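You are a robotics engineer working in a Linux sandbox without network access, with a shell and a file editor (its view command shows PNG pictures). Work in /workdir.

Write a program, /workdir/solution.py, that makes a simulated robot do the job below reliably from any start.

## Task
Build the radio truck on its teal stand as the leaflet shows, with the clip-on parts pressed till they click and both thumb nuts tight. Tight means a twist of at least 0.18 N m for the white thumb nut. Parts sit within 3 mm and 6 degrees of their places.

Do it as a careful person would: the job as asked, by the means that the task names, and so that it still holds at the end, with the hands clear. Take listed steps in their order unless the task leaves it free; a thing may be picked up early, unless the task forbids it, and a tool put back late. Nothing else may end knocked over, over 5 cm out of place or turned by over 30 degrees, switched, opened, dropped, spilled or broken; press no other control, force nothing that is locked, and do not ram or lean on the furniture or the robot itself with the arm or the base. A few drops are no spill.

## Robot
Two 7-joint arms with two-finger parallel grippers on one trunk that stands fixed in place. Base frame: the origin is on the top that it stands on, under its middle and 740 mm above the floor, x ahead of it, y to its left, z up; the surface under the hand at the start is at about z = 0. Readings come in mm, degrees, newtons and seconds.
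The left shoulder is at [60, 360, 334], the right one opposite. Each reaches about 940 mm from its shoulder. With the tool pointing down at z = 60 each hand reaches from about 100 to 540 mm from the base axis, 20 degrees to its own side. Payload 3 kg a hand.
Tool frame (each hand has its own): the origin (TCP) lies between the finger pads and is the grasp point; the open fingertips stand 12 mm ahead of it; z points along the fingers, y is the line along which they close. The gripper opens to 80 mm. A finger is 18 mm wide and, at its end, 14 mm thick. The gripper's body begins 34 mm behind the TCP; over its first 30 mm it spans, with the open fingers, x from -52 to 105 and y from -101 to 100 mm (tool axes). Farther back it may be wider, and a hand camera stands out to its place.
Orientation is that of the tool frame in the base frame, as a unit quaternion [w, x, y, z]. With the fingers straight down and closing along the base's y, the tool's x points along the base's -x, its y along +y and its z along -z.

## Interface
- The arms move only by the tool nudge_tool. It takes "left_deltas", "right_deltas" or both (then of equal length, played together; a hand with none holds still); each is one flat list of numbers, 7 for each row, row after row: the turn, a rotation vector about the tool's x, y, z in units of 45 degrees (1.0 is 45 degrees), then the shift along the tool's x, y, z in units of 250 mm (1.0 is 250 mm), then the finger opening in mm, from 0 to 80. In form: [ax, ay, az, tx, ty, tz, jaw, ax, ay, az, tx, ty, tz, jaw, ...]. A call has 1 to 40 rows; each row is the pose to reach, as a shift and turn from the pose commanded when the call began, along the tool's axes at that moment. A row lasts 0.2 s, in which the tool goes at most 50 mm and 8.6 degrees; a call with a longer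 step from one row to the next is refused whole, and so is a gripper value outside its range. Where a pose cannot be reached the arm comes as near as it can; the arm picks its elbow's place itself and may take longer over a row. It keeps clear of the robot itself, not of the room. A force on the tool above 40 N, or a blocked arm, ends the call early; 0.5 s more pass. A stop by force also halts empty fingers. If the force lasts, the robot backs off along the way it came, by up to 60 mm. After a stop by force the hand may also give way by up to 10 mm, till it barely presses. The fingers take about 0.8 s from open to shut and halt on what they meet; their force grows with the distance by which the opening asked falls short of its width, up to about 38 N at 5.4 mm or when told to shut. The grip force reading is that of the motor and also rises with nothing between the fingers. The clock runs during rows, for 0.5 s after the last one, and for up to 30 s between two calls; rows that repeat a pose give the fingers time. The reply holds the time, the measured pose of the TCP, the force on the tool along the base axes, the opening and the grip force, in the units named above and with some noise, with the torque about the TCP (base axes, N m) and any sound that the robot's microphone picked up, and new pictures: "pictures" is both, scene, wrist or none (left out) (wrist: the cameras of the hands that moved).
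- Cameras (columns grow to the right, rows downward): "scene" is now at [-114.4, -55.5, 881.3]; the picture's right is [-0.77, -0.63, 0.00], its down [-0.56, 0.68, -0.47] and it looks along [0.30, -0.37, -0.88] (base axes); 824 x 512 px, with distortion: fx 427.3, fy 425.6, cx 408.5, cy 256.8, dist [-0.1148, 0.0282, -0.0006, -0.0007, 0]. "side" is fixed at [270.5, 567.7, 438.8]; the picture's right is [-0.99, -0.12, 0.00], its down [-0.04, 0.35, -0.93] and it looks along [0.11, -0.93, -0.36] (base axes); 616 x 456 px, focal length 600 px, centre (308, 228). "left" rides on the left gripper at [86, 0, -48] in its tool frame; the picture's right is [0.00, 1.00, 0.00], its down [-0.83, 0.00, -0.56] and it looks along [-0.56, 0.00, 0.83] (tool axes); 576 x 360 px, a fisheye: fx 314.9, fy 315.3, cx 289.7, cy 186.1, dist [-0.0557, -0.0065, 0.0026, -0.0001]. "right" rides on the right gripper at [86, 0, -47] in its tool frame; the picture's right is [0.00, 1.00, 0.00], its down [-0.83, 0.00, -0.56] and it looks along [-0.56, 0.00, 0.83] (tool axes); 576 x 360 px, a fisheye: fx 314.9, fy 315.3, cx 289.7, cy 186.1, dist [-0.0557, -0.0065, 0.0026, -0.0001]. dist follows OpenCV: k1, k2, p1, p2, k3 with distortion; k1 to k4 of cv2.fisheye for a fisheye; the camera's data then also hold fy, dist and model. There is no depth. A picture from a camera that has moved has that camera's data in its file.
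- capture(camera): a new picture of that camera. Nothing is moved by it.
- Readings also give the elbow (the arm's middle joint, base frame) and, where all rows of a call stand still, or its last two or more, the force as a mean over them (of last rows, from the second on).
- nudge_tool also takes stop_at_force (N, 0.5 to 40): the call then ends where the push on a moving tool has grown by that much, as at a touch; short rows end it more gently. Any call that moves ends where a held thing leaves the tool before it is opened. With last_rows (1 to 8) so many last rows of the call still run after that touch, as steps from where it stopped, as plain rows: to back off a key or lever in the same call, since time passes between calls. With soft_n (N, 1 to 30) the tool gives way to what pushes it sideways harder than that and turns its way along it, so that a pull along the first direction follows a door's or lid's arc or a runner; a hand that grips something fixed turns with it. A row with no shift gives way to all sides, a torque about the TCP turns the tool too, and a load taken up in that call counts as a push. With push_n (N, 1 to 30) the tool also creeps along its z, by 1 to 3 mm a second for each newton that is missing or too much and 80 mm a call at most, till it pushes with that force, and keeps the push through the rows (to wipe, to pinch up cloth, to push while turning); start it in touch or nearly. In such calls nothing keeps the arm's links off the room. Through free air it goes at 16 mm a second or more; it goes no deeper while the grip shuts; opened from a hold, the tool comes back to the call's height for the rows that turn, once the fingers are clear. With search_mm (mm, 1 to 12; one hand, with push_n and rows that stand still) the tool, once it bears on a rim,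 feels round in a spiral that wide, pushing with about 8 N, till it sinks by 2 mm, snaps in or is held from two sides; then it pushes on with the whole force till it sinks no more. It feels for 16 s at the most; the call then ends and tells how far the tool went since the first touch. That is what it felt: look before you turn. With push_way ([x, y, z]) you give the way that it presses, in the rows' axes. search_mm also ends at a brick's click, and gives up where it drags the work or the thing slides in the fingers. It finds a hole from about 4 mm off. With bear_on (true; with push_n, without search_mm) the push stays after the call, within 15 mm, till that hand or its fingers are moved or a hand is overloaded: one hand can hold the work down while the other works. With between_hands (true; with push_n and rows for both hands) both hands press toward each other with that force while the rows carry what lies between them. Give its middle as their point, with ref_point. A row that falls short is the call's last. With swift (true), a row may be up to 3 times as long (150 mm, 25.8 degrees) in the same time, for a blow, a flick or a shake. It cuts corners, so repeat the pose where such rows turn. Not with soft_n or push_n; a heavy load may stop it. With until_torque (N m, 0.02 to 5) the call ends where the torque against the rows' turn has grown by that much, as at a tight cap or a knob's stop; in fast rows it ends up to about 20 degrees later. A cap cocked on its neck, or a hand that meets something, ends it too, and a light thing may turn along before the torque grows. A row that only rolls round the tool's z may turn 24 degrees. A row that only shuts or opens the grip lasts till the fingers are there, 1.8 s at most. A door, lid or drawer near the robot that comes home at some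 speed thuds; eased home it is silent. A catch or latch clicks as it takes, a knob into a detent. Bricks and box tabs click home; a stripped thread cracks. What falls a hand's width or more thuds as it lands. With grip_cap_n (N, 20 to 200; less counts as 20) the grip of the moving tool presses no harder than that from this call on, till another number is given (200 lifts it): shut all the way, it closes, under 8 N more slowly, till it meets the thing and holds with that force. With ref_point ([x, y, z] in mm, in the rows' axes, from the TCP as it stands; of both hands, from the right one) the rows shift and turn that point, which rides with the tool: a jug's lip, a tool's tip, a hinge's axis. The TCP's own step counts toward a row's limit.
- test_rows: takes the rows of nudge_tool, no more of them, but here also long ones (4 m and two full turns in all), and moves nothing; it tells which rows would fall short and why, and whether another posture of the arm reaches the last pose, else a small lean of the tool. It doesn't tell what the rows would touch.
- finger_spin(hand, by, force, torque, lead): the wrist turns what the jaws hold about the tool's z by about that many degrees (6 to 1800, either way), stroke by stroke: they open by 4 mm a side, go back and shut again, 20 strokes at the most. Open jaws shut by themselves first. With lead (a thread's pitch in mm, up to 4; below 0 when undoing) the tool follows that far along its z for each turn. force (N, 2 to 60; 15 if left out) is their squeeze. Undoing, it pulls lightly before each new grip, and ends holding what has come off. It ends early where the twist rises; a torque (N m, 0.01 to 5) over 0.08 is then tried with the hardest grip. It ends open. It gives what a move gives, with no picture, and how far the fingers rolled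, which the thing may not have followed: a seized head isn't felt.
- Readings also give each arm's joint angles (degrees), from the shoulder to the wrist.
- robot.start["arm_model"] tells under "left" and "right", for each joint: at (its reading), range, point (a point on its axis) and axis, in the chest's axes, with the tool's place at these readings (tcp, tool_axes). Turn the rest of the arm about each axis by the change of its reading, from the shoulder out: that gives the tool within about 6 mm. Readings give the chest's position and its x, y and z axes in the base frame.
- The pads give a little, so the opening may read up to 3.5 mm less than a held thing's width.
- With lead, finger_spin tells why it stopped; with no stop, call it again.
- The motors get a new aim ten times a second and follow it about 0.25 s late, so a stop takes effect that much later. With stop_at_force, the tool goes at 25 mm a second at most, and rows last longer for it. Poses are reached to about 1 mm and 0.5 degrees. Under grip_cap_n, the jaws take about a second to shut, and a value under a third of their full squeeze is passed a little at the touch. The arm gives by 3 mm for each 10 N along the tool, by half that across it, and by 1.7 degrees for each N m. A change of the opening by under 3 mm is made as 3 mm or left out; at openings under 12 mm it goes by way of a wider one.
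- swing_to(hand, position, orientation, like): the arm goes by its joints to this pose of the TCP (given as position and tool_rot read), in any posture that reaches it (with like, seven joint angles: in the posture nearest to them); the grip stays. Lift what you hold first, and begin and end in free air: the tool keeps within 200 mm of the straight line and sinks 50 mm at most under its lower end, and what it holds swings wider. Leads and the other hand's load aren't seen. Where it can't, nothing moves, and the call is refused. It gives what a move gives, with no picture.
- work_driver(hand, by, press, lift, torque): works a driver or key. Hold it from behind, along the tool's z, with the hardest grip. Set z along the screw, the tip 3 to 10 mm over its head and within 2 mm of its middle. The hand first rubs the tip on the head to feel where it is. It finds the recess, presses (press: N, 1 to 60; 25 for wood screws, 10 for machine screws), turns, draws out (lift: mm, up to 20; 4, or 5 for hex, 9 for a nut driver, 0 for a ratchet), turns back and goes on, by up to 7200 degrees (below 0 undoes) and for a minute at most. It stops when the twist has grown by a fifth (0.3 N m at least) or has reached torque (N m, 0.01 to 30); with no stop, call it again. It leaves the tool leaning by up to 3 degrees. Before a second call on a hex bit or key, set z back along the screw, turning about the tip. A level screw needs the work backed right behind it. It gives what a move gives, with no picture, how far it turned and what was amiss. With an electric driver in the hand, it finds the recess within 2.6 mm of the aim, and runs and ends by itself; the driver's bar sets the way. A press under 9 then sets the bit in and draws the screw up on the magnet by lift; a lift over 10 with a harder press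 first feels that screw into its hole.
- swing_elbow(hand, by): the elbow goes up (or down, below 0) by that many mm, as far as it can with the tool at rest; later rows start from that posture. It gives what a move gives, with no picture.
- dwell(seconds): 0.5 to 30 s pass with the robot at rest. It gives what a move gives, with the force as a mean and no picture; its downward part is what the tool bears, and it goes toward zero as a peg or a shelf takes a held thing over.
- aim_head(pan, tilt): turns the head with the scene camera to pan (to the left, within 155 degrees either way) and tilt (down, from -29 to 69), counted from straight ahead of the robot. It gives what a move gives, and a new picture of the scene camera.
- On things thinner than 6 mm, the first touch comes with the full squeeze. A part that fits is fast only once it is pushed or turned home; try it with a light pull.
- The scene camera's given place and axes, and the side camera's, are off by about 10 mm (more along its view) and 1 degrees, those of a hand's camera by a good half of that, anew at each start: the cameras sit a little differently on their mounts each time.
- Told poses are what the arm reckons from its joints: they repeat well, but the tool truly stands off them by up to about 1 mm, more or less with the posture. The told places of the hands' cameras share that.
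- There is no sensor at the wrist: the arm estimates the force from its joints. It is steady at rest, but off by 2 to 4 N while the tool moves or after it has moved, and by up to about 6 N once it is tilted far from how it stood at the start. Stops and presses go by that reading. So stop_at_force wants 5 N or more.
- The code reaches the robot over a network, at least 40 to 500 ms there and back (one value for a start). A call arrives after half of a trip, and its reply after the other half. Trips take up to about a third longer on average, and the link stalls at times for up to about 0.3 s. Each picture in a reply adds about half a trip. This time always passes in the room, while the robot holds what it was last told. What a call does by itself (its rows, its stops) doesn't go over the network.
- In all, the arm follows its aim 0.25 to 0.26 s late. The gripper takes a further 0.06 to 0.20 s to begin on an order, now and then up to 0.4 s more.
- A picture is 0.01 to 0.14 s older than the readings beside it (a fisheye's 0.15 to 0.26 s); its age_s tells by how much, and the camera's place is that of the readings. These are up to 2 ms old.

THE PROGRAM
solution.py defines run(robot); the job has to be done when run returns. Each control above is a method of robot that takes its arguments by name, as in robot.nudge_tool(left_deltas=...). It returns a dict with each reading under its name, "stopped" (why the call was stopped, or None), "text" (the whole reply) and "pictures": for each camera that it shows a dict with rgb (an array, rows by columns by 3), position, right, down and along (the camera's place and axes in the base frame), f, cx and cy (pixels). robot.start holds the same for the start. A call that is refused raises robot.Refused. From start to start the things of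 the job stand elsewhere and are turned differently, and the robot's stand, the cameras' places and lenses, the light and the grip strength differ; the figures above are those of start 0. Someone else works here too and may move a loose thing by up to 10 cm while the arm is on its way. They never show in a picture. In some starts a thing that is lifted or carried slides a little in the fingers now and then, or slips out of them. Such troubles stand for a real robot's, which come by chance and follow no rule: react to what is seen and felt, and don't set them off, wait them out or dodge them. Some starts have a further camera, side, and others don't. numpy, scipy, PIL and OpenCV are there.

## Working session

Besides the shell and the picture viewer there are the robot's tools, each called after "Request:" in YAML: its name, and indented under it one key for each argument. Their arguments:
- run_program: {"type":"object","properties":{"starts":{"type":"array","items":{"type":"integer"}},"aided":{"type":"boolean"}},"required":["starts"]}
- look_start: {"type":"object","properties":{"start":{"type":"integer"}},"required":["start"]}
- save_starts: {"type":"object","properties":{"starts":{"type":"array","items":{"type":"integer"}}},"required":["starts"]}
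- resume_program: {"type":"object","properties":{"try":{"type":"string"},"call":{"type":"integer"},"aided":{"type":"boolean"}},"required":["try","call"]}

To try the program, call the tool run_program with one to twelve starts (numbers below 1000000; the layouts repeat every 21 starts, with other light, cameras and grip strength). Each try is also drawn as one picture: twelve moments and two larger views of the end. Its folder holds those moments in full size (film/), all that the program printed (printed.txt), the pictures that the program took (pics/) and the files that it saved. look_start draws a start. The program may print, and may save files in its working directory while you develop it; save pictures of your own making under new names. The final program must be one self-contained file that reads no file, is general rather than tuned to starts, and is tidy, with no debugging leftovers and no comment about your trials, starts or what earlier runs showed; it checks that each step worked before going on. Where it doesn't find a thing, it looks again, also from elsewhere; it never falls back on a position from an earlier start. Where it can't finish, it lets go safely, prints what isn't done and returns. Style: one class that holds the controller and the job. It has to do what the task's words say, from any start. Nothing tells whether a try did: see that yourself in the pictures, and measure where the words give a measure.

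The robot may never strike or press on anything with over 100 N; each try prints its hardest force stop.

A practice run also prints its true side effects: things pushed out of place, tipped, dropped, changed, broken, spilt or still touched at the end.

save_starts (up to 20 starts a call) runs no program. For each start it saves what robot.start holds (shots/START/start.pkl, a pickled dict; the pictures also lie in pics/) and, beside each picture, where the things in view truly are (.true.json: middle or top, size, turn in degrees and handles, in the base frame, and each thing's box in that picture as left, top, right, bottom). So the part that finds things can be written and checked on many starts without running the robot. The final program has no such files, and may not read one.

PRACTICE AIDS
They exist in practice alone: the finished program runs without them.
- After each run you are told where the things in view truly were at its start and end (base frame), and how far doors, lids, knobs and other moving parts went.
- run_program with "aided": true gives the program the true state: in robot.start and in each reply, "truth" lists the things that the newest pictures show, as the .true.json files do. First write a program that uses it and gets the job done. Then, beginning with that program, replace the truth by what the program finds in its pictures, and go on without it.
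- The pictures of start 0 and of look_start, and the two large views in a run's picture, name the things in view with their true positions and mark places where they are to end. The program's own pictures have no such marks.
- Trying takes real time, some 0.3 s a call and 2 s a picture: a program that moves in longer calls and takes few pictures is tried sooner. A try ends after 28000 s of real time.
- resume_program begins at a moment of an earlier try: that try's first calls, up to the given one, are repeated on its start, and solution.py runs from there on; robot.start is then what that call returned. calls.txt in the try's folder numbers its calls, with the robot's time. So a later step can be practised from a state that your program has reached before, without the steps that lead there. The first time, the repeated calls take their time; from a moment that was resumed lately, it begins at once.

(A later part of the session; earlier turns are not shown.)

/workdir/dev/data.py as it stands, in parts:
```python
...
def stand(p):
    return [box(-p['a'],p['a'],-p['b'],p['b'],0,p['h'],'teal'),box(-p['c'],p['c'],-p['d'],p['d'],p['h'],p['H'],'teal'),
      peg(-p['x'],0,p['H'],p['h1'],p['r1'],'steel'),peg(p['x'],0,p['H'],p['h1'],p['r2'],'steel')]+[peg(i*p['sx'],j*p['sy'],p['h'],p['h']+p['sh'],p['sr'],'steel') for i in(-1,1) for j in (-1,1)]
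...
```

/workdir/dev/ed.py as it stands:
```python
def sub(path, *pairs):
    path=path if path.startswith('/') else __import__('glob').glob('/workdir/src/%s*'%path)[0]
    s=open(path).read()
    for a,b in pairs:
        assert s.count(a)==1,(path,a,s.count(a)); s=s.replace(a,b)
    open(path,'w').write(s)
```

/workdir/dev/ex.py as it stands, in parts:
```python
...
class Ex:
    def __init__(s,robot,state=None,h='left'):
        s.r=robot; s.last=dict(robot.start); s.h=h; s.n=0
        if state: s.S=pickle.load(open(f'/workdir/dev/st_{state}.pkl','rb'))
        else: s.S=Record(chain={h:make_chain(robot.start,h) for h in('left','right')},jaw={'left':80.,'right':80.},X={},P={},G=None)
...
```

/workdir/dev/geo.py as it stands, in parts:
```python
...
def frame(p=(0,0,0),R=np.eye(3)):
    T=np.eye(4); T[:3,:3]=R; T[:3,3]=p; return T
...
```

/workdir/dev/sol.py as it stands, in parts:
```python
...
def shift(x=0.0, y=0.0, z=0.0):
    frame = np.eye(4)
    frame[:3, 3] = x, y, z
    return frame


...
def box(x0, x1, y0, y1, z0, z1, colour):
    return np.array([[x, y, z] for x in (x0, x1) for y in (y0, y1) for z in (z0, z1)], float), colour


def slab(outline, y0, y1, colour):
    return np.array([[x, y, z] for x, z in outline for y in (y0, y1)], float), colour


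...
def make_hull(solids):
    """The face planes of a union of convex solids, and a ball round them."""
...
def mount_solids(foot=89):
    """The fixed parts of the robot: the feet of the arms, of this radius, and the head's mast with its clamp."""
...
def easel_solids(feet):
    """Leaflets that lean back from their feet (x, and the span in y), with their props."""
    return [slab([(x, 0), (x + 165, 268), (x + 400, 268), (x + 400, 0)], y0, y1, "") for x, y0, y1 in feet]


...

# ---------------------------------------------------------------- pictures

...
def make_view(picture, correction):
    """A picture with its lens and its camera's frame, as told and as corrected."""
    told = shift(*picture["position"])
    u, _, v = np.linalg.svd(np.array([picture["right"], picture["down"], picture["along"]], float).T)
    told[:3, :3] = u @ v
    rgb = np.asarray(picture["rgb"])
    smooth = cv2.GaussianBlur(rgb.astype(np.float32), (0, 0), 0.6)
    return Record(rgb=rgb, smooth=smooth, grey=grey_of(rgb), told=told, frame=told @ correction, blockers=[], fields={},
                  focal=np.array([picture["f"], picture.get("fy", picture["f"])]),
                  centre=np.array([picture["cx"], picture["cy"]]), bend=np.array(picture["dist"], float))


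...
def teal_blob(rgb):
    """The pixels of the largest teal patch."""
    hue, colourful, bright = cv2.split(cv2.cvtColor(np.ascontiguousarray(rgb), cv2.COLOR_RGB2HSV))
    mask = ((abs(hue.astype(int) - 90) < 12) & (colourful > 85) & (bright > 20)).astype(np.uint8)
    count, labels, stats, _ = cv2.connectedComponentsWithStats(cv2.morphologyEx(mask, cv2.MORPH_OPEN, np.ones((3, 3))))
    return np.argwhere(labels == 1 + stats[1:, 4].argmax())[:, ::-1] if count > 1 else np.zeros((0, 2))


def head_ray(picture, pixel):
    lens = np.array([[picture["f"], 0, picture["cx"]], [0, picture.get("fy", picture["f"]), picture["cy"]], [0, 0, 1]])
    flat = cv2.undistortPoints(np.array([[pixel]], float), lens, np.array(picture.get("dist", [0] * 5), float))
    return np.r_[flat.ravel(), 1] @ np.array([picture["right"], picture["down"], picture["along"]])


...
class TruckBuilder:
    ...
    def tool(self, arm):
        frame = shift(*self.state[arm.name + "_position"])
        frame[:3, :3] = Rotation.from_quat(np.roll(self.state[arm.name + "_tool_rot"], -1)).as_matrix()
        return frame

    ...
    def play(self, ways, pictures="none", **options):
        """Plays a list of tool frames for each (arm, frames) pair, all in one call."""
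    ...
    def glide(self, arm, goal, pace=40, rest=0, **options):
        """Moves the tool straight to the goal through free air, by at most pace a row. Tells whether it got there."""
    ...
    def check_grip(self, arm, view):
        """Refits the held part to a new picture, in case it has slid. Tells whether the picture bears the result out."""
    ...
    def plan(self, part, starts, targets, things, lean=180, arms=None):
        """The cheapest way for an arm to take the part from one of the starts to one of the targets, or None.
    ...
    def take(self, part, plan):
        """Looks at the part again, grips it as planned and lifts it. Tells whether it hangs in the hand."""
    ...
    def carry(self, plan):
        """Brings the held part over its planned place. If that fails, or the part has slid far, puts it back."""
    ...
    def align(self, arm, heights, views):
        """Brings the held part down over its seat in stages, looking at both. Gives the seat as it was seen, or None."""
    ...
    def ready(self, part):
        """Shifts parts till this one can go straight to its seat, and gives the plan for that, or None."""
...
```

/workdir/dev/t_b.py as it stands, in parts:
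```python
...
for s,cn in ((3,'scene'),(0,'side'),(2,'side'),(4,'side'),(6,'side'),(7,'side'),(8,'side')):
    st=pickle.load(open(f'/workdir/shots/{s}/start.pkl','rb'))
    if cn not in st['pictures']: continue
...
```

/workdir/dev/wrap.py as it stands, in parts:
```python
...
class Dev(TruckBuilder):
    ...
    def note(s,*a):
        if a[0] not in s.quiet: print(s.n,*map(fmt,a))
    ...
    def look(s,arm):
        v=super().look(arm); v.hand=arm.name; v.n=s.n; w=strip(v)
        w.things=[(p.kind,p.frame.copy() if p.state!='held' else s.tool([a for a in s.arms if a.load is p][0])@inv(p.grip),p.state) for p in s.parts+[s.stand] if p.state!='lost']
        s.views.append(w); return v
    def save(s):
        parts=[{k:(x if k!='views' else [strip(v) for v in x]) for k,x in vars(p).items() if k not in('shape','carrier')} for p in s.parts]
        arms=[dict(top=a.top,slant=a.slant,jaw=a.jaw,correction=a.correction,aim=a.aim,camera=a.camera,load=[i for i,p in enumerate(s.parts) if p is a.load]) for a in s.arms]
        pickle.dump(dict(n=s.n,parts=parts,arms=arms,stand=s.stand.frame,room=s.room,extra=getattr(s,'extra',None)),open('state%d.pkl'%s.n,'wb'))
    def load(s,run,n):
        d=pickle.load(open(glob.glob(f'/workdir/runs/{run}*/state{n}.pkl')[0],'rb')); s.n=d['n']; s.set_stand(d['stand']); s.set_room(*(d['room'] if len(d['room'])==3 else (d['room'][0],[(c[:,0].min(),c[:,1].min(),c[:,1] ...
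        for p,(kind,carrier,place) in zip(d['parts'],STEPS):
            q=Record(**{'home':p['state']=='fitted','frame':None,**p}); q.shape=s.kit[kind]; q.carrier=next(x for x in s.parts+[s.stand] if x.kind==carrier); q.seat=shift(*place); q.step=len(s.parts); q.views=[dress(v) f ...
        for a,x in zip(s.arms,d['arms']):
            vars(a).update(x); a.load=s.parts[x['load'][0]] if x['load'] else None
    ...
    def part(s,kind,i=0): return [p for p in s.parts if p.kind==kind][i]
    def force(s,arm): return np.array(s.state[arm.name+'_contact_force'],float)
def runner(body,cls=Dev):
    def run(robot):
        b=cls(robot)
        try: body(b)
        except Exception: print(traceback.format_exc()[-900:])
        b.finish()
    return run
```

```bash
cd /workdir && cat > /tmp/bw2.py <<'E'
import sys; sys.path.insert(0,'/workdir/dev')
from sol import *
import json,pickle,glob
tiles=[]
for s in range(20):
    st=pickle.load(open(f'shots/{s}/start.pkl','rb')); p=st['pictures']['scene']
    blob=teal_blob(p['rgb']); 
    if len(blob)<50: print(s,'none'); continue
    w=head_ray(p,blob.mean(0)); e=np.array(p['position']); pl=e+w*(15-e[2])/w[2]
    # rectify onto z=0
    X,Y=np.meshgrid(np.arange(1000,-200,-4.),np.arange(700,-1000,-4.),indexing='ij')
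    P=np.stack([X,Y,0*X],-1).reshape(-1,3)-e
    R=np.array([p['right'],p['down'],p['along']]); L=P@R.T
    K=np.array([[p['f'],0,p['cx']],[0,p.get('fy',p['f']),p['cy']],[0,0,1]])
    px=cv2.projectPoints(L,np.zeros(3),np.zeros(3),K,np.array(p.get('dist',[0]*5),float))[0].reshape(X.shape+(2,)).astype(np.float32)
    im=cv2.remap(np.ascontiguousarray(p['rgb']),px[...,0],px[...,1],cv2.INTER_LINEAR)
    im=np.clip(im.astype(float)*1.3,0,255).astype(np.uint8)
    for x in (700,750,800): cv2.line(im,(0,(1000-x)//4),(25,(1000-x)//4),(255,255,0),1); cv2.line(im,(400,(1000-x)//4),(425,(1000-x)//4),(255,255,0),1)
    r=int((1000-pl[0]-450)/4); cv2.line(im,(190,r),(230,r),(255,0,0),1)
    cv2.putText(im,f'{s} {pl[0]:.0f} {pl[1]:.0f}',(5,290),0,0.6,(255,255,0),1)
    tiles.append(im)
tiles=tiles[:12]
cv2.imwrite('m1.png',np.vstack([np.hstack(tiles[i:i+4]) for i in range(0,12,4)])[...,::-1])
E
python3 /tmp/bw2.py
```

```text
(no output)
```

View /workdir/m1.png

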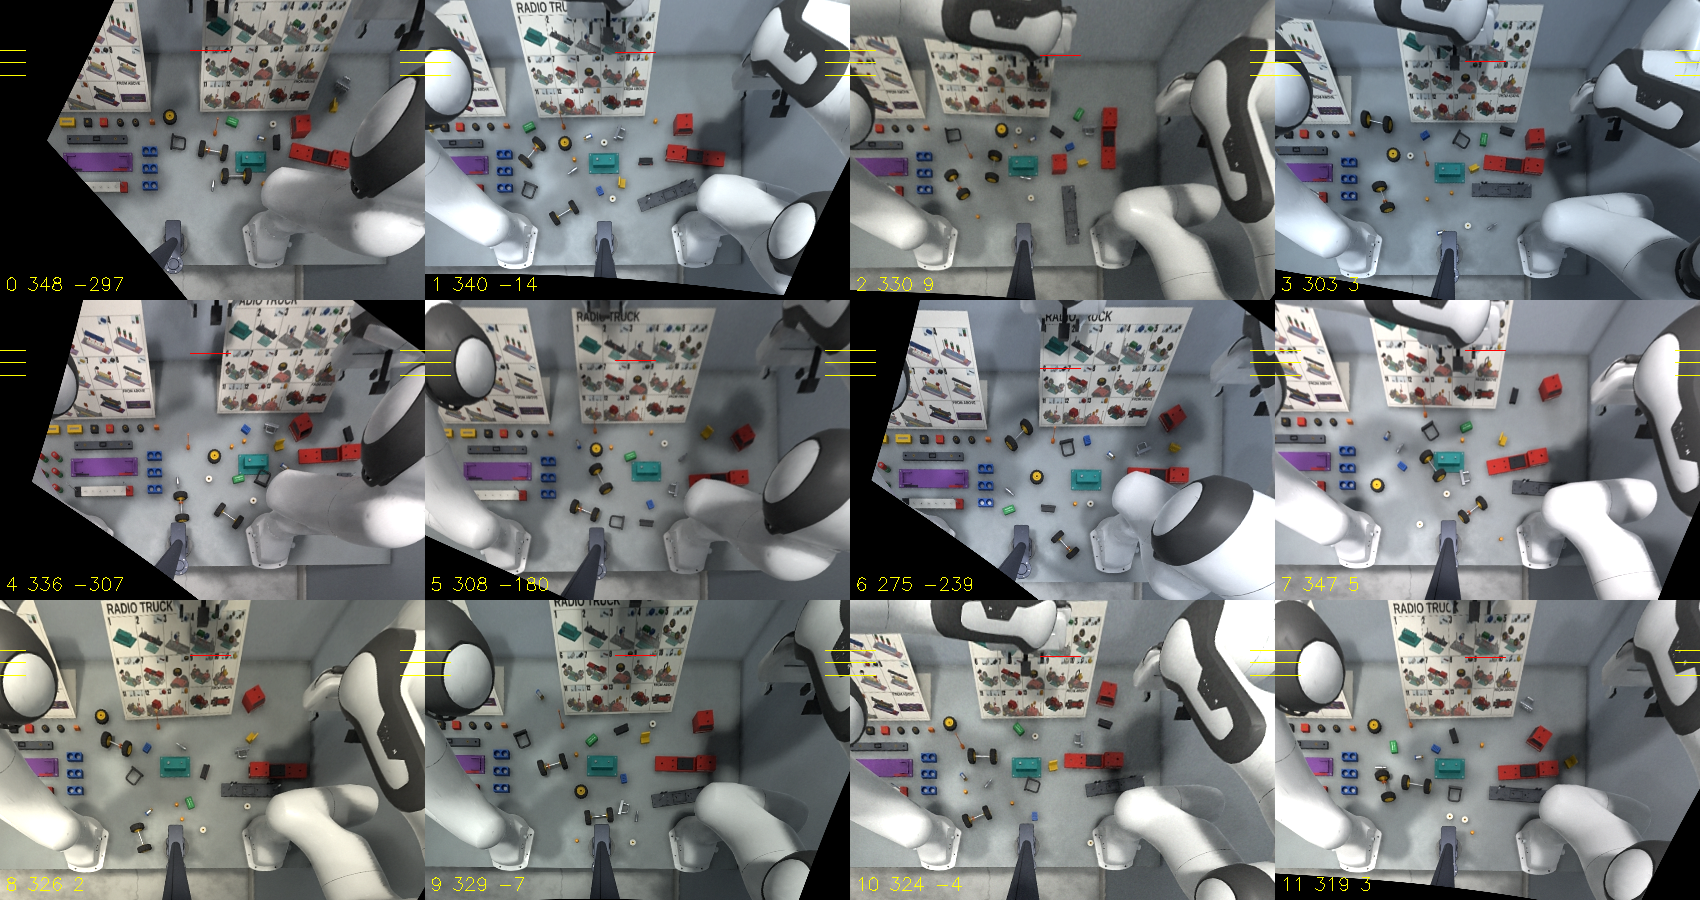

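```bash
cd /workdir; ls runs/048_start1 | head -20; grep -l search_mm runs/*/*.py 2>/dev/null | head; grep -n -- "--\|==" runs/048_start1/printed.txt | cut -c1-150 | tail -22; cat dev/ed.py; cat build.sh; cat solution.py
```

```text
calls.txt
film
film.png
pics
printed.txt
solution.py
state1143.pkl
state748.pkl
state792.pkl
state818.pkl
state898.pkl
state924.pkl
state969.pkl
views.pkl
1:748 -- roll bar 3s
5:768 == roll bar right 3.96 [-10 0 33 0 -48 0] 8.00 4.00 [48 48]
14:792 -- seat 51s
15:792 == seat left 0.22 [0 0 15 0 0 0] 8.00 4.00 [0 0]
25:818 -- exhaust 77s
26:818 == exhaust right 3.15 [-10 0 19 0 -56 0] 8.00 4.00 [33 56]
36:865 == exhaust left 2.39 [-10 0 20 0 -48 0] 8.00 4.00 [41 48]
48:898 -- aerial 154s
49:898 == aerial right 0.20 [0 0 90 0 0 0] 8.00 4.00 [0 0]
58:924 -- cab 177s
59:924 == cab left 0.15 [-9 0 32 0 -8 0] 8.00 4.00 [8 8]
71:969 -- beacon 224s
72:969 == beacon left 0.13 [0 0 15 0 0 0] 8.00 4.00 [0 0]
88:1016 == beacon left 0.13 [0 0 15 0 0 0] 8.00 4.00 [0 0]
89:1018 == beacon left 0.13 [0 0 15 0 0 0] 8.00 4.00 [0 0]
107:1064 == beacon right 0.13 [0 0 15 0 0 0] 8.00 4.00 [0 0]
121:1111 == beacon right 0.13 [0 0 15 0 0 0] 8.00 4.00 [0 0]
133:1143 -- beacon 437s
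134:1143 == beacon left 0.16 [0 0 15 0 0 0] 8.00 4.00 [0 0]
135:1148 == beacon left 0.16 [0 0 15 0 0 0] 8.00 4.00 [0 0]
def sub(path, *pairs):
    path=path if path.startswith('/') else __import__('glob').glob('/workdir/src/%s*'%path)[0]
    s=open(path).read()
    for a,b in pairs:
        assert s.count(a)==1,(path,a,s.count(a)); s=s.replace(a,b)
    open(path,'w').write(s)
#!/bin/bash
cat /workdir/src/[0-9]*.py > /workdir/dev/sol.py
def run(robot):
    s=robot.start; print(s.get('text','')[:900])
    robot.capture(camera='scene'); robot.capture(camera='left')
```

```bash
cd /workdir && cat src/35_detect.py
```

```text
# ---------------------------------------------------------------- finding parts on the table

CELL = 1.5
LEVELS = np.array([0, 4, 8, 12, 16, 21, 27, 33, 41, 49, 55])
BINS, RIM = 12, 90
# Logarithms of red over green, blue over green and brightness over the table's, then how far each may stray.
PAINTS = {"black": (0.02, 0, -1.0, 0.12, 0.15, 0.45), "grey": (0, 0.04, -0.45, 0.1, 0.1, 0.35),
          "metal": (0, 0.02, 0, 0.1, 0.1, 0.5), "white": (0.04, -0.05, 0.3, 0.1, 0.1, 0.35),
          "red": (1.0, -0.08, -0.25, 0.45, 0.25, 0.7), "green": (-0.6, -0.45, -0.35, 0.35, 0.3, 0.7),
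          "blue": (-0.3, 0.45, -0.35, 0.25, 0.3, 0.7), "yellow": (0.23, -1.0, -0.3, 0.17, 0.6, 0.8),
          "orange": (0.6, -0.65, -0.4, 0.3, 0.45, 0.7), "amber": (0.5, -1.0, -0.2, 0.25, 0.55, 0.7),
          "brass": (0.17, -0.35, -0.3, 0.14, 0.3, 0.6), "teal": (-0.7, 0, -0.2, 0.45, 0.15, 0.7)}
GLINT = BINS + len(PAINTS)
# Large and plainly coloured parts are found first, so that small grey ones are not mistaken for bits of them.
FINDING_ORDER = ("body", "chassis", "cab", "geared axle", "plain axle", "spare wheel", "roll bar", "battery", "receiver",
                 "seat", "nut", "aerial", "beacon", "bumper", "bull bar", "motor", "exhaust")
UNSTEADY = ("roll bar", "bull bar", "exhaust")


def hues(colours):
    red, green, blue = np.moveaxis(colours, -1, 0)
    return np.log(np.stack([red / green, blue / green, (red + green + blue) / 3], -1))


def likeness(features, paints):
    return 1 / (1 + (((features - paints[..., :3]) / paints[..., 3:]) ** 2).sum(-1) ** 2)


def paint_support(views, shape, frame, others=()):
    """How well the pictures show each of the shape's paints where it should be (0 to 1)."""
    spots, marks = apply(frame, shape.spots), []
    for view in views:
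        shown = np.flatnonzero(in_picture(view, project(view, spots)))
        for blocker in [(shape, frame), *view.blockers, *others]:
            shown = shown[~hidden(*blocker, spots[shown], view.frame[:3, 3])]
        if len(shown):
            features = hues((sample(view.smooth, project(view, spots[shown])) + 2) / view.grey)
            paints = np.array(list(PAINTS.values()))[shape.paints[shown]] * [1, 1, 1, 1.2, 1.2, 2]
            marks += zip(shape.paints[shown], likeness(features, paints))
    paints, values = np.reshape(marks, (-1, 2)).T
    counts = np.bincount(paints.astype(int))
    weights = np.minimum(counts, 8) / np.maximum(counts, 1)
    return float(weights[paints.astype(int)] @ values / max(1, weights @ counts))


def merit_of(views, shape, frame, others):
    return support(views, shape, frame, others)[0] + 0.5 * paint_support(views, shape, frame, others)


def make_map(views, low, high):
    """Stacks the views into colours and level edges of the space over a patch of the table."""
    grid = np.mgrid[low[0]:high[0]:CELL, low[1]:high[1]:CELL].transpose(1, 2, 0)
    sums = np.zeros((len(LEVELS),) + grid.shape[:2] + (6,), np.float32)
    for view in views:
        eye = view.frame[:3, 3]
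        coarse = np.dstack([grid[::4, ::4], np.full(grid[::4, ::4].shape[:2], 10)])
        distance, pixels = norm(coarse - eye, axis=2), project(view, coarse)
        weight = in_picture(view, pixels, 8) * np.clip(3 * eye[2] / distance - 1.6, 0, 1) * (250 / np.maximum(distance, 200))
        for shape, frame in view.blockers:
            weight[weight > 0] *= ~hidden(shape, frame, coarse[weight > 0], eye)
        weight = cv2.blur(cv2.erode(weight.astype(np.float32), np.ones((3, 3))), (3, 3))
        if weight.sum() < 10:
            continue
        left, top, width, height = cv2.boundingRect((weight > 0).astype(np.uint8))
        inner = np.s_[top:top + height, left:left + width]
        fine = np.mgrid[0:4 * height - 3, 0:4 * width - 3][::-1].transpose(1, 2, 0) / 4
        weight = sample(weight[inner], fine)[..., None]
        for level, height in enumerate(LEVELS):
            pixels = sample(project(view, coarse[inner] + [0, 0, height - 10]).astype(np.float32), fine)
            image = sample(view.smooth, pixels) * (100 / view.grey)
            layer = np.dstack([image, edge_field(image), np.ones_like(weight)]) * weight * in_picture(view, pixels)[..., None]
            sums[level, 4 * top:4 * top + len(fine), 4 * left:4 * left + fine.shape[1]] += layer
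    weights = sums[..., 5:]
    colours = (sums[..., :3] + 1) / (weights + 0.01) + 2
    ground = cv2.resize(colours[0].mean(2), None, fx=0.25, fy=0.25, interpolation=cv2.INTER_AREA)
    ground = cv2.medianBlur(np.clip(ground, 0, 255).astype(np.uint8), 7)
    ground = cv2.blur(cv2.morphologyEx(ground, cv2.MORPH_CLOSE, np.ones((13, 13))), (5, 5))
    colours /= cv2.resize(ground, grid.shape[1::-1])[..., None] + np.float32(1)
    return Record(low=np.array(low[:2], float), grid=grid, colours=colours, edges=sums[..., 3:5] / (weights + 0.3),
                  seen=weights[2, ..., 0])


def evidence(chart):
    """Per level, how well each cell bears out an edge of each direction and each paint (0 to 100), with a rim round it."""
    angles = 2 * np.pi * np.arange(BINS) / BINS
    stack = np.zeros((len(LEVELS), GLINT + 1) + tuple(np.add(chart.seen.shape, 2 * RIM)), np.int8)
    for layers, colours, edges in zip(stack[..., RIM:-RIM, RIM:-RIM], chart.colours, chart.edges):
        edges = cv2.GaussianBlur(edges, (0, 0), 0.7)
        for layer, angle in zip(layers, angles):
            layer[:] = 100 * (edges[..., 1] * np.sin(angle) - edges[..., 0] * np.cos(angle))
        features = hues(colours)
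        for layer, paint in zip(layers[BINS:], PAINTS.values()):
            layer[:] = 100 * likeness(features, np.float32(paint))
        ridge = features[..., 2] - cv2.GaussianBlur(features[..., 2], (0, 0), 4)
        layers[GLINT] = np.clip(ridge * 8, -1, 1.2) * layers[BINS + list(PAINTS).index("metal")]
        layers[BINS + list(PAINTS).index("metal")] *= abs(features[..., 2]) > 0.09
    return stack


def offsets(stack, points, layers):
    """Places in the flattened stack of points given from the chart's corner."""
    cells = (points[:, :2] / CELL).round().astype(int) + RIM
    return np.array([abs(points[:, 2:] - LEVELS).argmin(1), layers, *cells.T]).T @ stack.strides


def scan(stack, cells, template, turns):
    """For each cell, a template's best score over the given turns, and that turn."""
    scores, flat = [], stack.ravel()
    for angle in turns:
        frame = turn("z", angle)
        bins = ((template.angles + angle) * BINS / 180).round().astype(int) % BINS
        edges, spots = offsets(stack, apply(frame, template.edges), bins), offsets(stack, apply(frame, template.spots), template.paints)
        scores.append(flat[cells + edges[:, None]].mean(0) + 0.4 * flat[cells + spots[:, None]].mean(0))
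    return np.max(scores, 0) / 100, np.array(turns)[np.argmax(scores, 0)]


def proposals(chart, stack, busy, shape, templates, count):
    """The best scoring frames of a shape by each of the templates, among the busy cells of the chart."""
    paint, size = BINS + np.bincount(shape.paints).argmax(), int(shape.radius / CELL / 1.5) | 1
    share = cv2.blur(stack[1:8, paint, RIM:-RIM, RIM:-RIM].max(0).astype(np.float32), (size, size))
    busy = busy & (cv2.dilate(share, np.ones((size, size))) > 15)
    cells, places, found = np.argwhere(busy) @ stack.strides[2:], chart.grid[busy], []
    for template in templates if len(cells) else ():
        scores, turns = scan(stack, cells, template, template.turns)
        for _ in range(count):
            best = scores.argmax()
            found.append((scores[best], shift(*places[best]) @ turn("z", turns[best]) @ template.pose))
            scores[norm(places - places[best], axis=1) < 7] = -1
    return sorted(found, key=lambda each: -each[0])


def footprint(chart, shape, frame, margin):
    mask = np.zeros(chart.seen.shape, np.uint8)
    cells = ((apply(frame, shape.skin)[:, :2] - chart.low) / CELL).round().astype(int)
    mask[tuple(cells[((cells >= 0) & (cells < mask.shape)).all(1)].T)] = 1
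    return cv2.distanceTransform(1 - mask, cv2.DIST_L2, 3) * CELL <= margin


def overlap(shape, frame, others):
    """The largest share of a shape that lies well inside one of the others."""
    points = apply(frame, shape.skin[::3])
    return max([(depths(other, apply(inv(place), points)).min(1) < -1.5).mean() for other, place in others
                if norm(apply(place, other.middle) - apply(frame, shape.middle)) < other.radius + shape.radius] + [0])


def settle(views, shape, frame, others):
    """Fits a resting shape to the pictures; where it leans on one of the others, it may be raised and tilted."""
    middle = shift(*apply(frame, shape.middle))
    members = [(shape, inv(middle) @ frame)]
    flat = shift(z=-apply(frame, shape.corners)[:, 2].min()) @ frame
    leans = overlap(shape, shift(z=-2) @ flat, others) > 0 or abs(flat[2, 3] - frame[2, 3]) > 2
    spread = (3, 3, 3, 5, 5, 4) if leans else (3, 3, 0.5, 0.4, 0.4, 4)
    return fit(views, members, middle, spread, others=others) @ members[0][1]


def pin_down(views, shape, frame, others, span):
    """The best fit of a resting shape near the frame, either way round."""
    middle = shift(*apply(frame, shape.middle))
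    others = [(other, place) for other, place in others
              if norm(apply(place, other.middle) - middle[:3, 3]) < other.radius + shape.radius + 70]
    upright = shape.symmetries[:, :3, :3] @ frame[2, :3] @ frame[2, :3] > 0.98
    step = min(6, 150 / shape.radius)
    turns = [(0,)] if upright.sum() > 2 else [(angle - step, angle, angle + step) for angle in (0, 180)[:3 - upright.sum()]]
    options = [frame] + [search(views, shape, frame, span, each, others) for each in turns]
    options = [settle(views, shape, option, others) for option in options]
    return max(options, key=lambda option: merit_of(views, shape, option, others))


def find_parts(chart, views, kit, kinds, others, allowed, tumbled):
    """Yields (kind, frame, merit) for those of the kinds that the chart shows, given the (shape, frame) pairs known.

    Unless they may have tumbled, parts that stand firmly are only sought the right way up."""
    stack, others = evidence(chart), list(others)
    strength = cv2.dilate(cv2.blur(norm(chart.edges[1:7], axis=3).max(0), (5, 5)), np.ones((17, 17)))
    busy = allowed & (chart.seen > 0.1) & ((strength > 0.25) | (norm(hues(chart.colours[3]), axis=2) > 0.3))
    busy[1::2], busy[:, 1::2] = False, False
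    for shape, frame in others:
        if shape is not kit["stand"]:
            busy &= ~footprint(chart, shape, frame, 3)
    for kind in sorted(kinds, key=FINDING_ORDER.index):
        shape, options = kit[kind], []
        templates = [each for each in shape.templates
                     if tumbled or each.pose[2, 2] > (-0.5 if kind in UNSTEADY else 0.99)]
        for score, frame in proposals(chart, stack, busy, shape, templates, 6)[:10]:
            near = best_views(views, apply(frame, shape.middle), 6)
            if near and score > 0.3:
                frame = settle(near, shape, frame, others)
                if overlap(shape, frame, others) < 0.03:
                    options.append((merit_of(near, shape, frame, others) + 0.6 * score, frame))
        merit, frame = max(options, key=lambda each: each[0], default=(0, None))
        if merit > 0.62:
            frame = pin_down(best_views(views, apply(frame, shape.middle), 8), shape, frame, others, shape.radius / 6)
            others.append((shape, frame))
            busy &= ~footprint(chart, shape, frame, 6)
            stack[:, :, RIM:-RIM, RIM:-RIM] *= ~footprint(chart, shape, frame, 2)
            yield kind, frame, merit


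def long_lines(chart, axis, length):
    """Where the chart has a long straight edge on the table whose normal is the given axis."""
    strength = np.maximum(chart.edges[0, ..., 0] * (2 * axis - 1), 0)
    strength = cv2.dilate(strength, np.ones((3, 1) if axis == 0 else (1, 3)))
    size = int(length / CELL) | 1
    return cv2.blur(strength, (size, 1) if axis == 0 else (1, size))


def find_wall(chart, nearest):
    """The y of the crease between the table and the wall on the right, or None."""
    ys = chart.grid[0, :, 1]
    seen = chart.seen > 0.3
    profile = (long_lines(chart, 1, 10) * seen).sum(0) / (seen.sum(0) + 60) * (ys < nearest)
    return ys[profile > 0.6 * profile.max()].max() + 3 if profile.max() > 0.25 else None


def find_easels(chart, nearest):
    """The foot's x and the span in y of each leaflet."""
    feature = np.log(chart.colours[0, ..., 0] / chart.colours[0, ..., 2])
    paper = cv2.blur(((feature > 0.07) & (feature < 0.35)).astype(np.float32), (21, 5))
    feet = (long_lines(chart, 0, 30) > 0.25) & (np.roll(paper, -5, 0) > 0.45) & (chart.grid[..., 0] > nearest)
    feet = cv2.morphologyEx(feet.astype(np.uint8), cv2.MORPH_CLOSE, np.ones((1, 41)))
    count, labels = cv2.connectedComponents(feet)
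    found = []
    for label in range(1, count):
        xs, ys = chart.grid[labels == label].T
        ends = ys.min() - 4, ys.max() + (4 if ys.max() < chart.grid[0, -1, 1] - 30 else 600)
        if np.ptp(ys) > (200 if ends[1] - ends[0] < 600 else 30):
            found.append((np.percentile(xs, 5), *ends))
    return found


def resting_poses(shape, symmetries):
    """The frames in which the shape rests on a table, with its middle over the origin; upright comes first."""
    points = shape.middle + np.mgrid[-11:12, -11:12, -11:12].reshape(3, -1).T * np.ptp(shape.corners, axis=0) / 23
    shape.centre = points[depths(shape, points).min(1) < 0].mean(0)
    planes = np.unique(ConvexHull(shape.corners).equations.round(4) + 0.0, axis=0)
    heights = -(planes[:, :3] @ shape.centre + planes[:, 3])
    feet = shape.centre + planes[:, :3] * heights[:, None]
    stable = (feet @ planes[:, :3].T + planes[:, 3]).max(1) < 0.02
    downs = []
    for down in sorted(planes[stable, :3], key=lambda way: round(way[2], 2) + abs(way[1]) / 10):
        if all((symmetries[:, :3, :3] @ down @ known).max() < 0.96 for known in downs):
            downs.append(unit(down * (abs(down) > 0.03)))
    poses = []
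    for down in downs:
        axis = np.cross(down, [0, 0, -1]) if abs(down[2]) < 0.9999 else np.array([0, 1, 0])
        pose = twist(np.r_[0, 0, 0, unit(axis) * np.degrees(np.arccos(np.clip(-down[2], -1, 1)))])
        poses.append(shift(*-apply(pose, shape.middle)[:2], -apply(pose, shape.corners)[:, 2].min()) @ pose)
    return poses


def make_template(shape, pose, dice):
    """The level edges and painted spots that a resting shape shows from above, and the turns that tell it apart."""
    eyes = [np.array([x, y, 300.0]) for x, y in ((0, 0), (150, 40), (-40, 150), (-150, -40), (40, -150))]
    points, tangents = map(np.vstack, zip(*(outline(shape, pose, eye) for eye in eyes)))
    level = dice.choice(np.flatnonzero((abs(tangents[:, 2]) < 0.6) & (points[:, 2] < LEVELS[-1] + 4)), 110)
    spots = apply(pose, shape.spots)
    shown = np.flatnonzero((sum(~hidden(shape, pose, spots, eye) for eye in eyes) >= 3) & (spots[:, 2] < LEVELS[-1] + 4))
    shown = shown[np.linspace(0, len(shown) - 1, 40).astype(int)]
    alike = (shape.symmetries[:, :3, :3] @ pose[2, :3] @ pose[2, :3] > 0.999).sum()
    span = norm(points[:, :2], axis=1).max()
    return Record(pose=pose, edges=points[level], angles=np.degrees(np.arctan2(tangents[level, 0], -tangents[level, 1])),
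                  spots=spots[shown], paints=BINS + shape.paints[shown],
                  turns=np.arange(0, 360 / alike, min(15, 190 / span)))


def make_kit():
    """The shape of each kind of part, with its symmetries and a template for each resting pose."""
    kit, dice = {}, np.random.default_rng(0)
    for kind, solids in SOLIDS.items():
        shape = kit[kind] = make_shape(solids)
        shape.symmetries = SYMMETRIES[kind]
        inside = depths(shape, shape.skin)
        colours = shape.colours[np.where(inside < 0.01, np.arange(len(solids)), -1).argmax(1)]
        groups = [dice.permutation(np.flatnonzero(colours == paint)) for paint in PAINTS]
        groups = [group[:int(6 * len(group) ** 0.5)] for group in groups]
        shape.spots, shape.paints = shape.skin[np.concatenate(groups)], np.repeat(range(len(PAINTS)), list(map(len, groups)))
        poses = [pose for pose in resting_poses(shape, shape.symmetries) if apply(pose, shape.centre)[2] < 45]
        shape.templates = [make_template(shape, pose, dice) for pose in poses if kind != "stand"]
    for template in kit["exhaust"].templates:
        template.spots = apply(template.pose, np.linspace((0, 0, 3), (0, 0, 40), 20))
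        template.paints = np.full(20, GLINT)
    return kit


def best_views(views, point, count):
    """The nearest views that have the point well inside their picture and in plain sight."""
    shown = [view for view in views if in_picture(view, project(view, point), 12)
             and not any(hidden(*blocker, point[None], view.frame[:3, 3])[0] for blocker in view.blockers)]
    return sorted(shown, key=lambda view: norm(view.frame[:3, 3] - point))[:count]
```

```bash
cd /workdir && python3 - <<'E'
import sys; sys.path.insert(0,'dev')
from ed import sub
sub('20_',('''def easel_solids(feet):
    """Leaflets that lean back from their feet (x, and the span in y), with their props."""
    return [slab([(x, 0), (x + 165, 268), (x + 400, 268), (x + 400, 0)], y0, y1, "") for x, y0, y1 in feet]
''','''def backdrop_solids(feet, back):
    """Leaflets that lean back from their feet (x, and the span in y), with their props, and the wall at x = back."""
    return ([slab([(x, 0), (x + 165, 268), (x + 400, 268), (x + 400, 0)], y0, y1, "") for x, y0, y1 in feet]
            + [box(back, back + 900, -2000, 2000, 0, 2000, "")])
'''))
sub('50_',('''        self.wall, self.border, self.easel = wall, border, make_hull(easel_solids(feet))
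        self.fixtures = make_hull(mount_solids() + easel_solids(feet) + [box(-900, 1500, wall - 900, wall, 0, 390, ""),
                                                                         box(150, 1500, border, border + 900, 0, 30, "")])
''','''        backdrop = backdrop_solids(feet, (self.stand.frame[0, 3] if self.stand else 275) + 425)
        self.wall, self.border, self.easel = wall, border, make_hull(backdrop)
        self.fixtures = make_hull(mount_solids() + backdrop + [box(-900, 1500, wall - 900, wall, 0, 390, ""),
                                                               box(150, 1500, border, border + 900, 0, 30, "")])
'''))
E
./build.sh; cat > solution.py <<'E'
import sys; sys.path.insert(0,'/workdir/dev')
from wrap import *
def body(b):
    b.quiet=('place','carrier','grip','shut'); b.load('048',969)
    for a in b.arms: a.aim=b.tool(a)
    p=b.part('beacon'); plan=b.ready(p); arm=plan.arm
    assert b.take(p,plan) and b.carry(plan)
    p.grip = p.shape.symmetries[plan.place.index] @ p.grip
    seat=b.align(arm,(29,11,6),[]); G=seat@p.grip
    b.extra=G; b.save()
    for off in ((0,0),(1,0),(0,-1.5),(-2,1),(1.5,1.5)):
        b.glide(arm,shift(*off,6)@G,pace=3,rest=2)
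        b.glide(arm,shift(*off,4.5)@G,pace=3,rest=2)
        t=b.state['clock']
        r=b.play([(arm,[arm.aim]*3)],push_n=9,search_mm=3)
        b.note('search',off,b.tool(arm)[:3,3]-G[:3,3],b.force(arm),b.state['clock']-t)
        if off==(0,0): print(r['text'][:600])
        else: print([l[:200] for l in r['text'].splitlines() if 'felt' in l or 'search' in l or 'sank' in l])
        arm.aim=b.tool(arm)
        b.glide(arm,shift(z=8)@arm.aim,pace=3,rest=2)
run=runner(body)
E
grep -n "^969 \|^970 " runs/048_start1/calls.txt
```

```text
969:969 2245.7 s nudge_tool
970:970 2249.4 s swing_to
```

Request:
resume_program:
  try: "048_start1"
  call: 969

```text
start 1: the program ran to its end; ended at 2372 s after 39 calls; force stops 1, the hardest at 40 N; side effects: truck beacon0 is still touched; picture: runs/050_start1/film.png
truly, at the start (base frame, mm): truck chassis middle [195.0, -251.0, 33.0], turned 110.0 degrees; truck battery middle [469.0, 296.0, 9.0], turned -65.0 degrees; plain axle middle [124.0, 156.0, 27.0], turned -150.0 degrees; geared axle middle [359.0, 279.0, 27.0], turned -130.0 degrees; truck body middle [342.0, -358.0, 18.0], turned 83.0 degrees; spare wheel middle [403.0, 153.0, 9.0], turned -148.0 degrees; truck motor middle [425.0, 62.0, 10.0], turned 23.0 degrees; radio receiver middle [214.0, 17.0, 8.0], turned 114.0 degrees; truck bumper middle [328.0, -166.0, 7.0], turned -1.0 degrees; bull bar middle [434.0, -66.0, 13.0], turned -112.0 degrees; white thumb nut middle [402.0, -2.0, 7.0], turned 54.0 degrees; white thumb nut middle [182.0, -33.0, 7.0], turned -31.0 degrees; truck seat middle [243.0, -70.0, 17.0], turned -95.0 degrees; roll bar middle [219.0, 302.0, 6.0], turned 157.0 degrees; truck aerial middle [469.0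, 158.0, 46.0], turned -107.0 degrees; exhaust stack middle [295.0, 126.0, 7.0], turned 124.0 degrees
truly, at the end (base frame, mm): truck chassis middle [324.0, -2.0, 69.0], turned -89.0 degrees; truck battery middle [479.0, 276.0, 9.0], turned -63.0 degrees; plain axle middle [325.0, -73.0, 52.0], turned -89.0 degrees; geared axle middle [324.0, 71.0, 59.0], turned -89.0 degrees; truck body middle [324.0, -1.0, 77.0], turned -89.0 degrees; spare wheel middle [323.0, 86.0, 87.0], turned 137.0 degrees; truck bumper middle [323.0, 113.0, 57.0], turned -89.0 degrees; bull bar middle [326.0, -116.0, 58.0], turned -89.0 degrees; white thumb nut middle [322.0, 86.0, 103.0], turned -105.0 degrees; white thumb nut middle [325.0, -93.0, 93.0], turned -17.0 degrees; truck seat middle [323.0, 8.0, 94.0], turned -89.0 degrees; roll bar middle [323.0, 45.0, 107.0], turned 90.0 degrees; truck aerial middle [339.0, -58.0, 135.0], turned -111.0 degrees; exhaust stack middle [307.0, -57.0, 109.0], turned -48.0 degrees; truck cab middle [323.0, -4.0, 99.0], turned -89.0 degrees; roof beacon middle [306.0, -6.0, 130.0], turned -162.0 degrees
991 search [0 0] [-1.3 1.1 1.4] [1.5 -4.6 8.9] 17.20
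clock: 2303.1
left_position: [479.6, 359.9, 906.7]
left_tool_rot: [0.383, 0.002, 0.924, 0.0]
left_contact_force: [0.4, 0.9, -1.9]
left_mean force: [0.45, 0.83, -2.04]
left_moment: [-0.24, 0.04, -0.11]
left_gripper_width: 61.9
left_grasp_force: 0.1
left_joint angles: [3.7, -14.9, -2.3, 59.8, -1.4, 90.1, 0.5]
left_elbow: [59.0, 363.1, 660.8]
right_position: [308.9, 0.2, 135.4]
right_tool_rot: [0.001, 0.99, -0.137, -0.007]
right_contact_force: [1.5, -4.6, 8.9]
right_mean force: [-0.15, -1.65, 9.8]
right_moment: [-0.11, -0.02, -0.01]
right_gripper_width: 14.0
right_grasp_force: 30.9
right_joint an
992   short right [308.1 1.1 140.5] [-0.8 0.9 -2.9] 0.94 [54 2 1 149 1 29 -111] []
995 search [1 0] [-3.7 -1.2 1.5] [3.1 4.0 8.3] 17.30
[]
996   short right [305.1 -3.6 140.1] [-1.4 -1.5 -3.4] 0.38 [53 2 2 150 2 28 -112] []
999   stopped row 3 (right hand): it sank and bears again, or is held from two sides
999    heard: snap
999 search [0 -1.50] [-2.7 -0.6 0.4] [3.0 2.2 -0.4] 7.60
['stopped in row 3 (right hand): it sank and bears again, or is held from two sides; the commanded pose is now the measured one']
1002   short right [308.1 -0.1 141.8] [-0.1 -0.2 3.3] 0.16 [52 2 3 149 2 29 -112] []
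1003   stopped row 3 (right hand): it sank and bears again, or is held from two sides
1003 search [-2 1] [-0.7 0.5 0.3] [1.4 0.8 3.6] 5.70
['stopped in row 3 (right hand): it sank and bears again, or is held from two sides; the commanded pose is now the measured one']
1007 search [1.50 1.50] [-1.9 -2.3 0.3] [2.3 6.5 11.2] 17.30
[]
1008   short right [307.6 -6.2 136.2] [-0.7 -3.0 -6.1] 1.09 [50 2 5 151 3 27 -113] []
calls 1008 109 s
```

```bash
cd /workdir; ls runs/050_start1/*.pkl; cat > solution.py <<'E'
import sys; sys.path.insert(0,'/workdir/dev')
from wrap import *
def body(b):
    b.quiet=('place','carrier','grip','shut'); b.load('050',988)
    arm=[a for a in b.arms if a.load][0]; G=b.extra
    for R in (0,0.8):
        print('R',R)
        for y in (-2.1,-1.4,-0.7,0,0.7,1.4,2.1):
            row=[]
            for x in (-2.1,-1.4,-0.7,0,0.7,1.4,2.1):
                up=arm.aim.copy(); up[2,3]=G[2,3]+6
                n=14 if R else 3
                fr=[up]+[shift(x,y,6)@G]*2+[shift(x+R*(1-t*t)*np.cos(16*t),y+R*(1-t*t)*np.sin(16*t),4.5-4*t)@G for t in np.arange(1,n+1)/n]
                b.play([(arm,fr+[fr[-1]]*2)],stop_at_force=20)
                row.append(b.tool(arm)[2,3]-G[2,3])
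            print(y,' '.join('%.1f'%h for h in row))
    b.glide(arm,shift(z=10)@G); b.quiet=(); b.check_grip(arm,b.look(arm))
run=runner(body)
E
```

```text
runs/050_start1/state988.pkl
runs/050_start1/views.pkl
```

Request:
resume_program:
  try: "050_start1"
  call: 988

```text
start 1: the program ran to its end; ended at 2630 s after 100 calls; force stops 0; side effects: truck beacon0 is still touched; picture: runs/051_start1/film.png
truly, at the start (base frame, mm): truck chassis middle [195.0, -251.0, 33.0], turned 110.0 degrees; truck battery middle [469.0, 296.0, 9.0], turned -65.0 degrees; plain axle middle [124.0, 156.0, 27.0], turned -150.0 degrees; geared axle middle [359.0, 279.0, 27.0], turned -130.0 degrees; truck body middle [342.0, -358.0, 18.0], turned 83.0 degrees; spare wheel middle [403.0, 153.0, 9.0], turned -148.0 degrees; truck motor middle [425.0, 62.0, 10.0], turned 23.0 degrees; radio receiver middle [214.0, 17.0, 8.0], turned 114.0 degrees; truck bumper middle [328.0, -166.0, 7.0], turned -1.0 degrees; bull bar middle [434.0, -66.0, 13.0], turned -112.0 degrees; white thumb nut middle [402.0, -2.0, 7.0], turned 54.0 degrees; white thumb nut middle [182.0, -33.0, 7.0], turned -31.0 degrees; truck seat middle [243.0, -70.0, 17.0], turned -95.0 degrees; roll bar middle [219.0, 302.0, 6.0], turned 157.0 degrees; truck aerial middle [469.0, 158.0, 46.0], turned -107.0 degrees; exhaust stack middle [295.0, 126.0, 7.0], turned 124.0 degrees
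truly, at the end (base frame, mm): truck chassis middle [325.0, 0.0, 67.0], turned -89.0 degrees; truck battery middle [479.0, 276.0, 9.0], turned -63.0 degrees; plain axle middle [326.0, -72.0, 53.0], turned -89.0 degrees; geared axle middle [325.0, 72.0, 53.0], turned -89.0 degrees; truck body middle [325.0, 1.0, 74.0], turned -90.0 degrees; spare wheel middle [324.0, 89.0, 79.0], turned 137.0 degrees; truck bumper middle [324.0, 114.0, 49.0], turned -89.0 degrees; bull bar middle [327.0, -115.0, 62.0], turned -89.0 degrees; white thumb nut middle [324.0, 90.0, 95.0], turned -105.0 degrees; white thumb nut middle [326.0, -90.0, 95.0], turned -16.0 degrees; truck seat middle [325.0, 11.0, 91.0], turned -89.0 degrees; roll bar middle [325.0, 48.0, 101.0], turned 91.0 degrees; truck aerial middle [341.0, -53.0, 135.0], turned -105.0 degrees; exhaust stack middle [309.0, -53.0, 109.0], turned -48.0 degrees; truck cab middle [325.0, -1.0, 97.0], turned -89.0 degrees; roof beacon middle [312.0, 1.0, 136.0], turned -162.0 degrees
R 0
-2.1 4.2 4.2 4.2 4.3 4.4 4.3 4.2
-1.4 4.3 4.3 3.5 4.2 4.2 4.2 4.2
-0.7 1.4 1.4 1.4 4.0 4.0 4.2 4.1
0 1.7 1.7 1.6 3.8 4.1 4.1 4.2
0.7 4.3 3.6 3.5 3.5 3.9 3.9 3.9
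1.4 4.3 3.5 3.4 4.0 3.9 3.9 3.8
2.1 4.2 3.9 3.9 4.0 4.0 3.9 4.0
R 0.8
-2.1 4.0 1.5 1.5 3.8 3.8 3.8 3.7
-1.4 1.5 1.4 1.4 3.8 3.9 3.7 3.9
-0.7 1.5 1.2 1.3 3.8 3.8 4.0 3.8
0 1.2 1.2 3.7 3.9 4.0 4.0 3.8
0.7 3.9 3.8 4.0 3.9 3.8 3.8 3.8
1.4 4.0 3.8 4.0 4.0 3.9 3.8 3.7
2.1 4.0 3.9 3.9 3.9 3.7 3.6 3.7
1087   short right [313.1 -0.1 142.5] [2.9 0.8 -1.5] 0.17 [44 2 10 149 1 29 -111] []
1088 grip [-0.1 0.1 -0.2 -0.0 -1.1 -0.0] [0.54 0.47] 
calls 1088 348 s
```

```bash
cd /workdir; cat dev/show.py; python3 - <<'E'
import pickle,sys
sys.path.insert(0,'/workdir/dev')
from wrap import *
for v in pickle.load(open('runs/050_start1/views.pkl','rb')): print(v.n,v.hand,v.tool[:3,3],[k for k,f,s in v.things if s=='held'])
E
```

```text
"show.py run n1 n2 ... [-z zoom] [-c cols] [-k kind (centre)] [-r radius px] [-n no overlay]"
from wrap import *
import sys,argparse
from sv import sheet
ap=argparse.ArgumentParser(); ap.add_argument('run'); ap.add_argument('ns',nargs='*',type=int); ap.add_argument('-z',type=float,default=1); ap.add_argument('-c',type=int,default=3); ap.add_argument('-k'); ap.add_argument('-r',type=int,default=100); ap.add_argument('-n',action='store_true'); ap.add_argument('-m',type=int,default=300)
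A=ap.parse_args(); SH={}
vs=pickle.load(open(glob.glob(f'/workdir/runs/{A.run}*/views.pkl')[0],'rb')); ims=[]
if not A.ns: print([v.n for v in vs]); sys.exit()
for n in A.ns:
    v=dress(min(vs,key=lambda v:abs(v.n-n))); im=np.clip(255*(v.rgb[...,::-1]/np.percentile(v.rgb,99))**0.75,0,255).astype(np.uint8)
    th=[(SH.get(k) or SH.setdefault(k,make_shape(SOLIDS[k])),T,st,k) for k,T,st in v.things]
    M=np.array([[A.z,0,(A.z-1)/2],[0,A.z,(A.z-1)/2]]); size=(int(576*A.z),int(360*A.z))
    if A.k:
        s,T=sorted([(st!='held',norm(T[:3,3]-v.tool[:3,3]),i) for i,(s,T,st,k) in enumerate(th) if k==A.k])[0],None; s,T=th[s[2]][:2]
        c=project(v,apply(T,s.middle)); M[:,2]=A.z*(A.r-c); size=(int(2*A.r*A.z),)*2
    im=cv2.warpAffine(im,M,size,flags=cv2.INTER_CUBIC)
    for s,T,st,k in [] if A.n else th:
        if norm(T[:3,3]-v.tool[:3,3])>330: continue
        pts=seen_edges(v,s,T,[(a,b) for a,b,_,_ in th if b is not T and norm(b[:3,3]-T[:3,3])<150],A.m)[0]
        for p in project(v,pts)@M[:,:2].T+M[:,2]: cv2.circle(im,(int(round(p[0])),int(round(p[1]))),0 if A.z<2 else 1,(0,255,0) if st=='held' else (255,0,255),-1)
    cv2.putText(im,str(v.n),(3,14),0,0.5,(0,255,255),1); ims.append(im)
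sheet(ims,A.c,'/workdir/m1.png')
974 right [310.4 202.5 120. ] []
976 right [311.6 201.9  55.4] []
982 right [310.8  -1.1 193.8] ['beacon']
983 right [310.8  -1.1 193.8] ['beacon']
985 right [310.5  -1.1 162.7] ['beacon']
987 right [310.7  -0.9 145. ] ['beacon']
```

```bash
cd /workdir/dev && python3 show.py 050 976 982 985 987 -k beacon -z 4 -r 55 -c 4 -m 150 && cp ../m1.png ../m2.png && python3 show.py 050 976 982 985 987 -k beacon -z 4 -r 55 -c 4 -n && python3 -c "
import cv2,numpy as np
cv2.imwrite('/workdir/m1.png',np.vstack([cv2.imread('/workdir/m2.png'),cv2.imread('/workdir/m1.png')]))"
```

```text
(no output)
```

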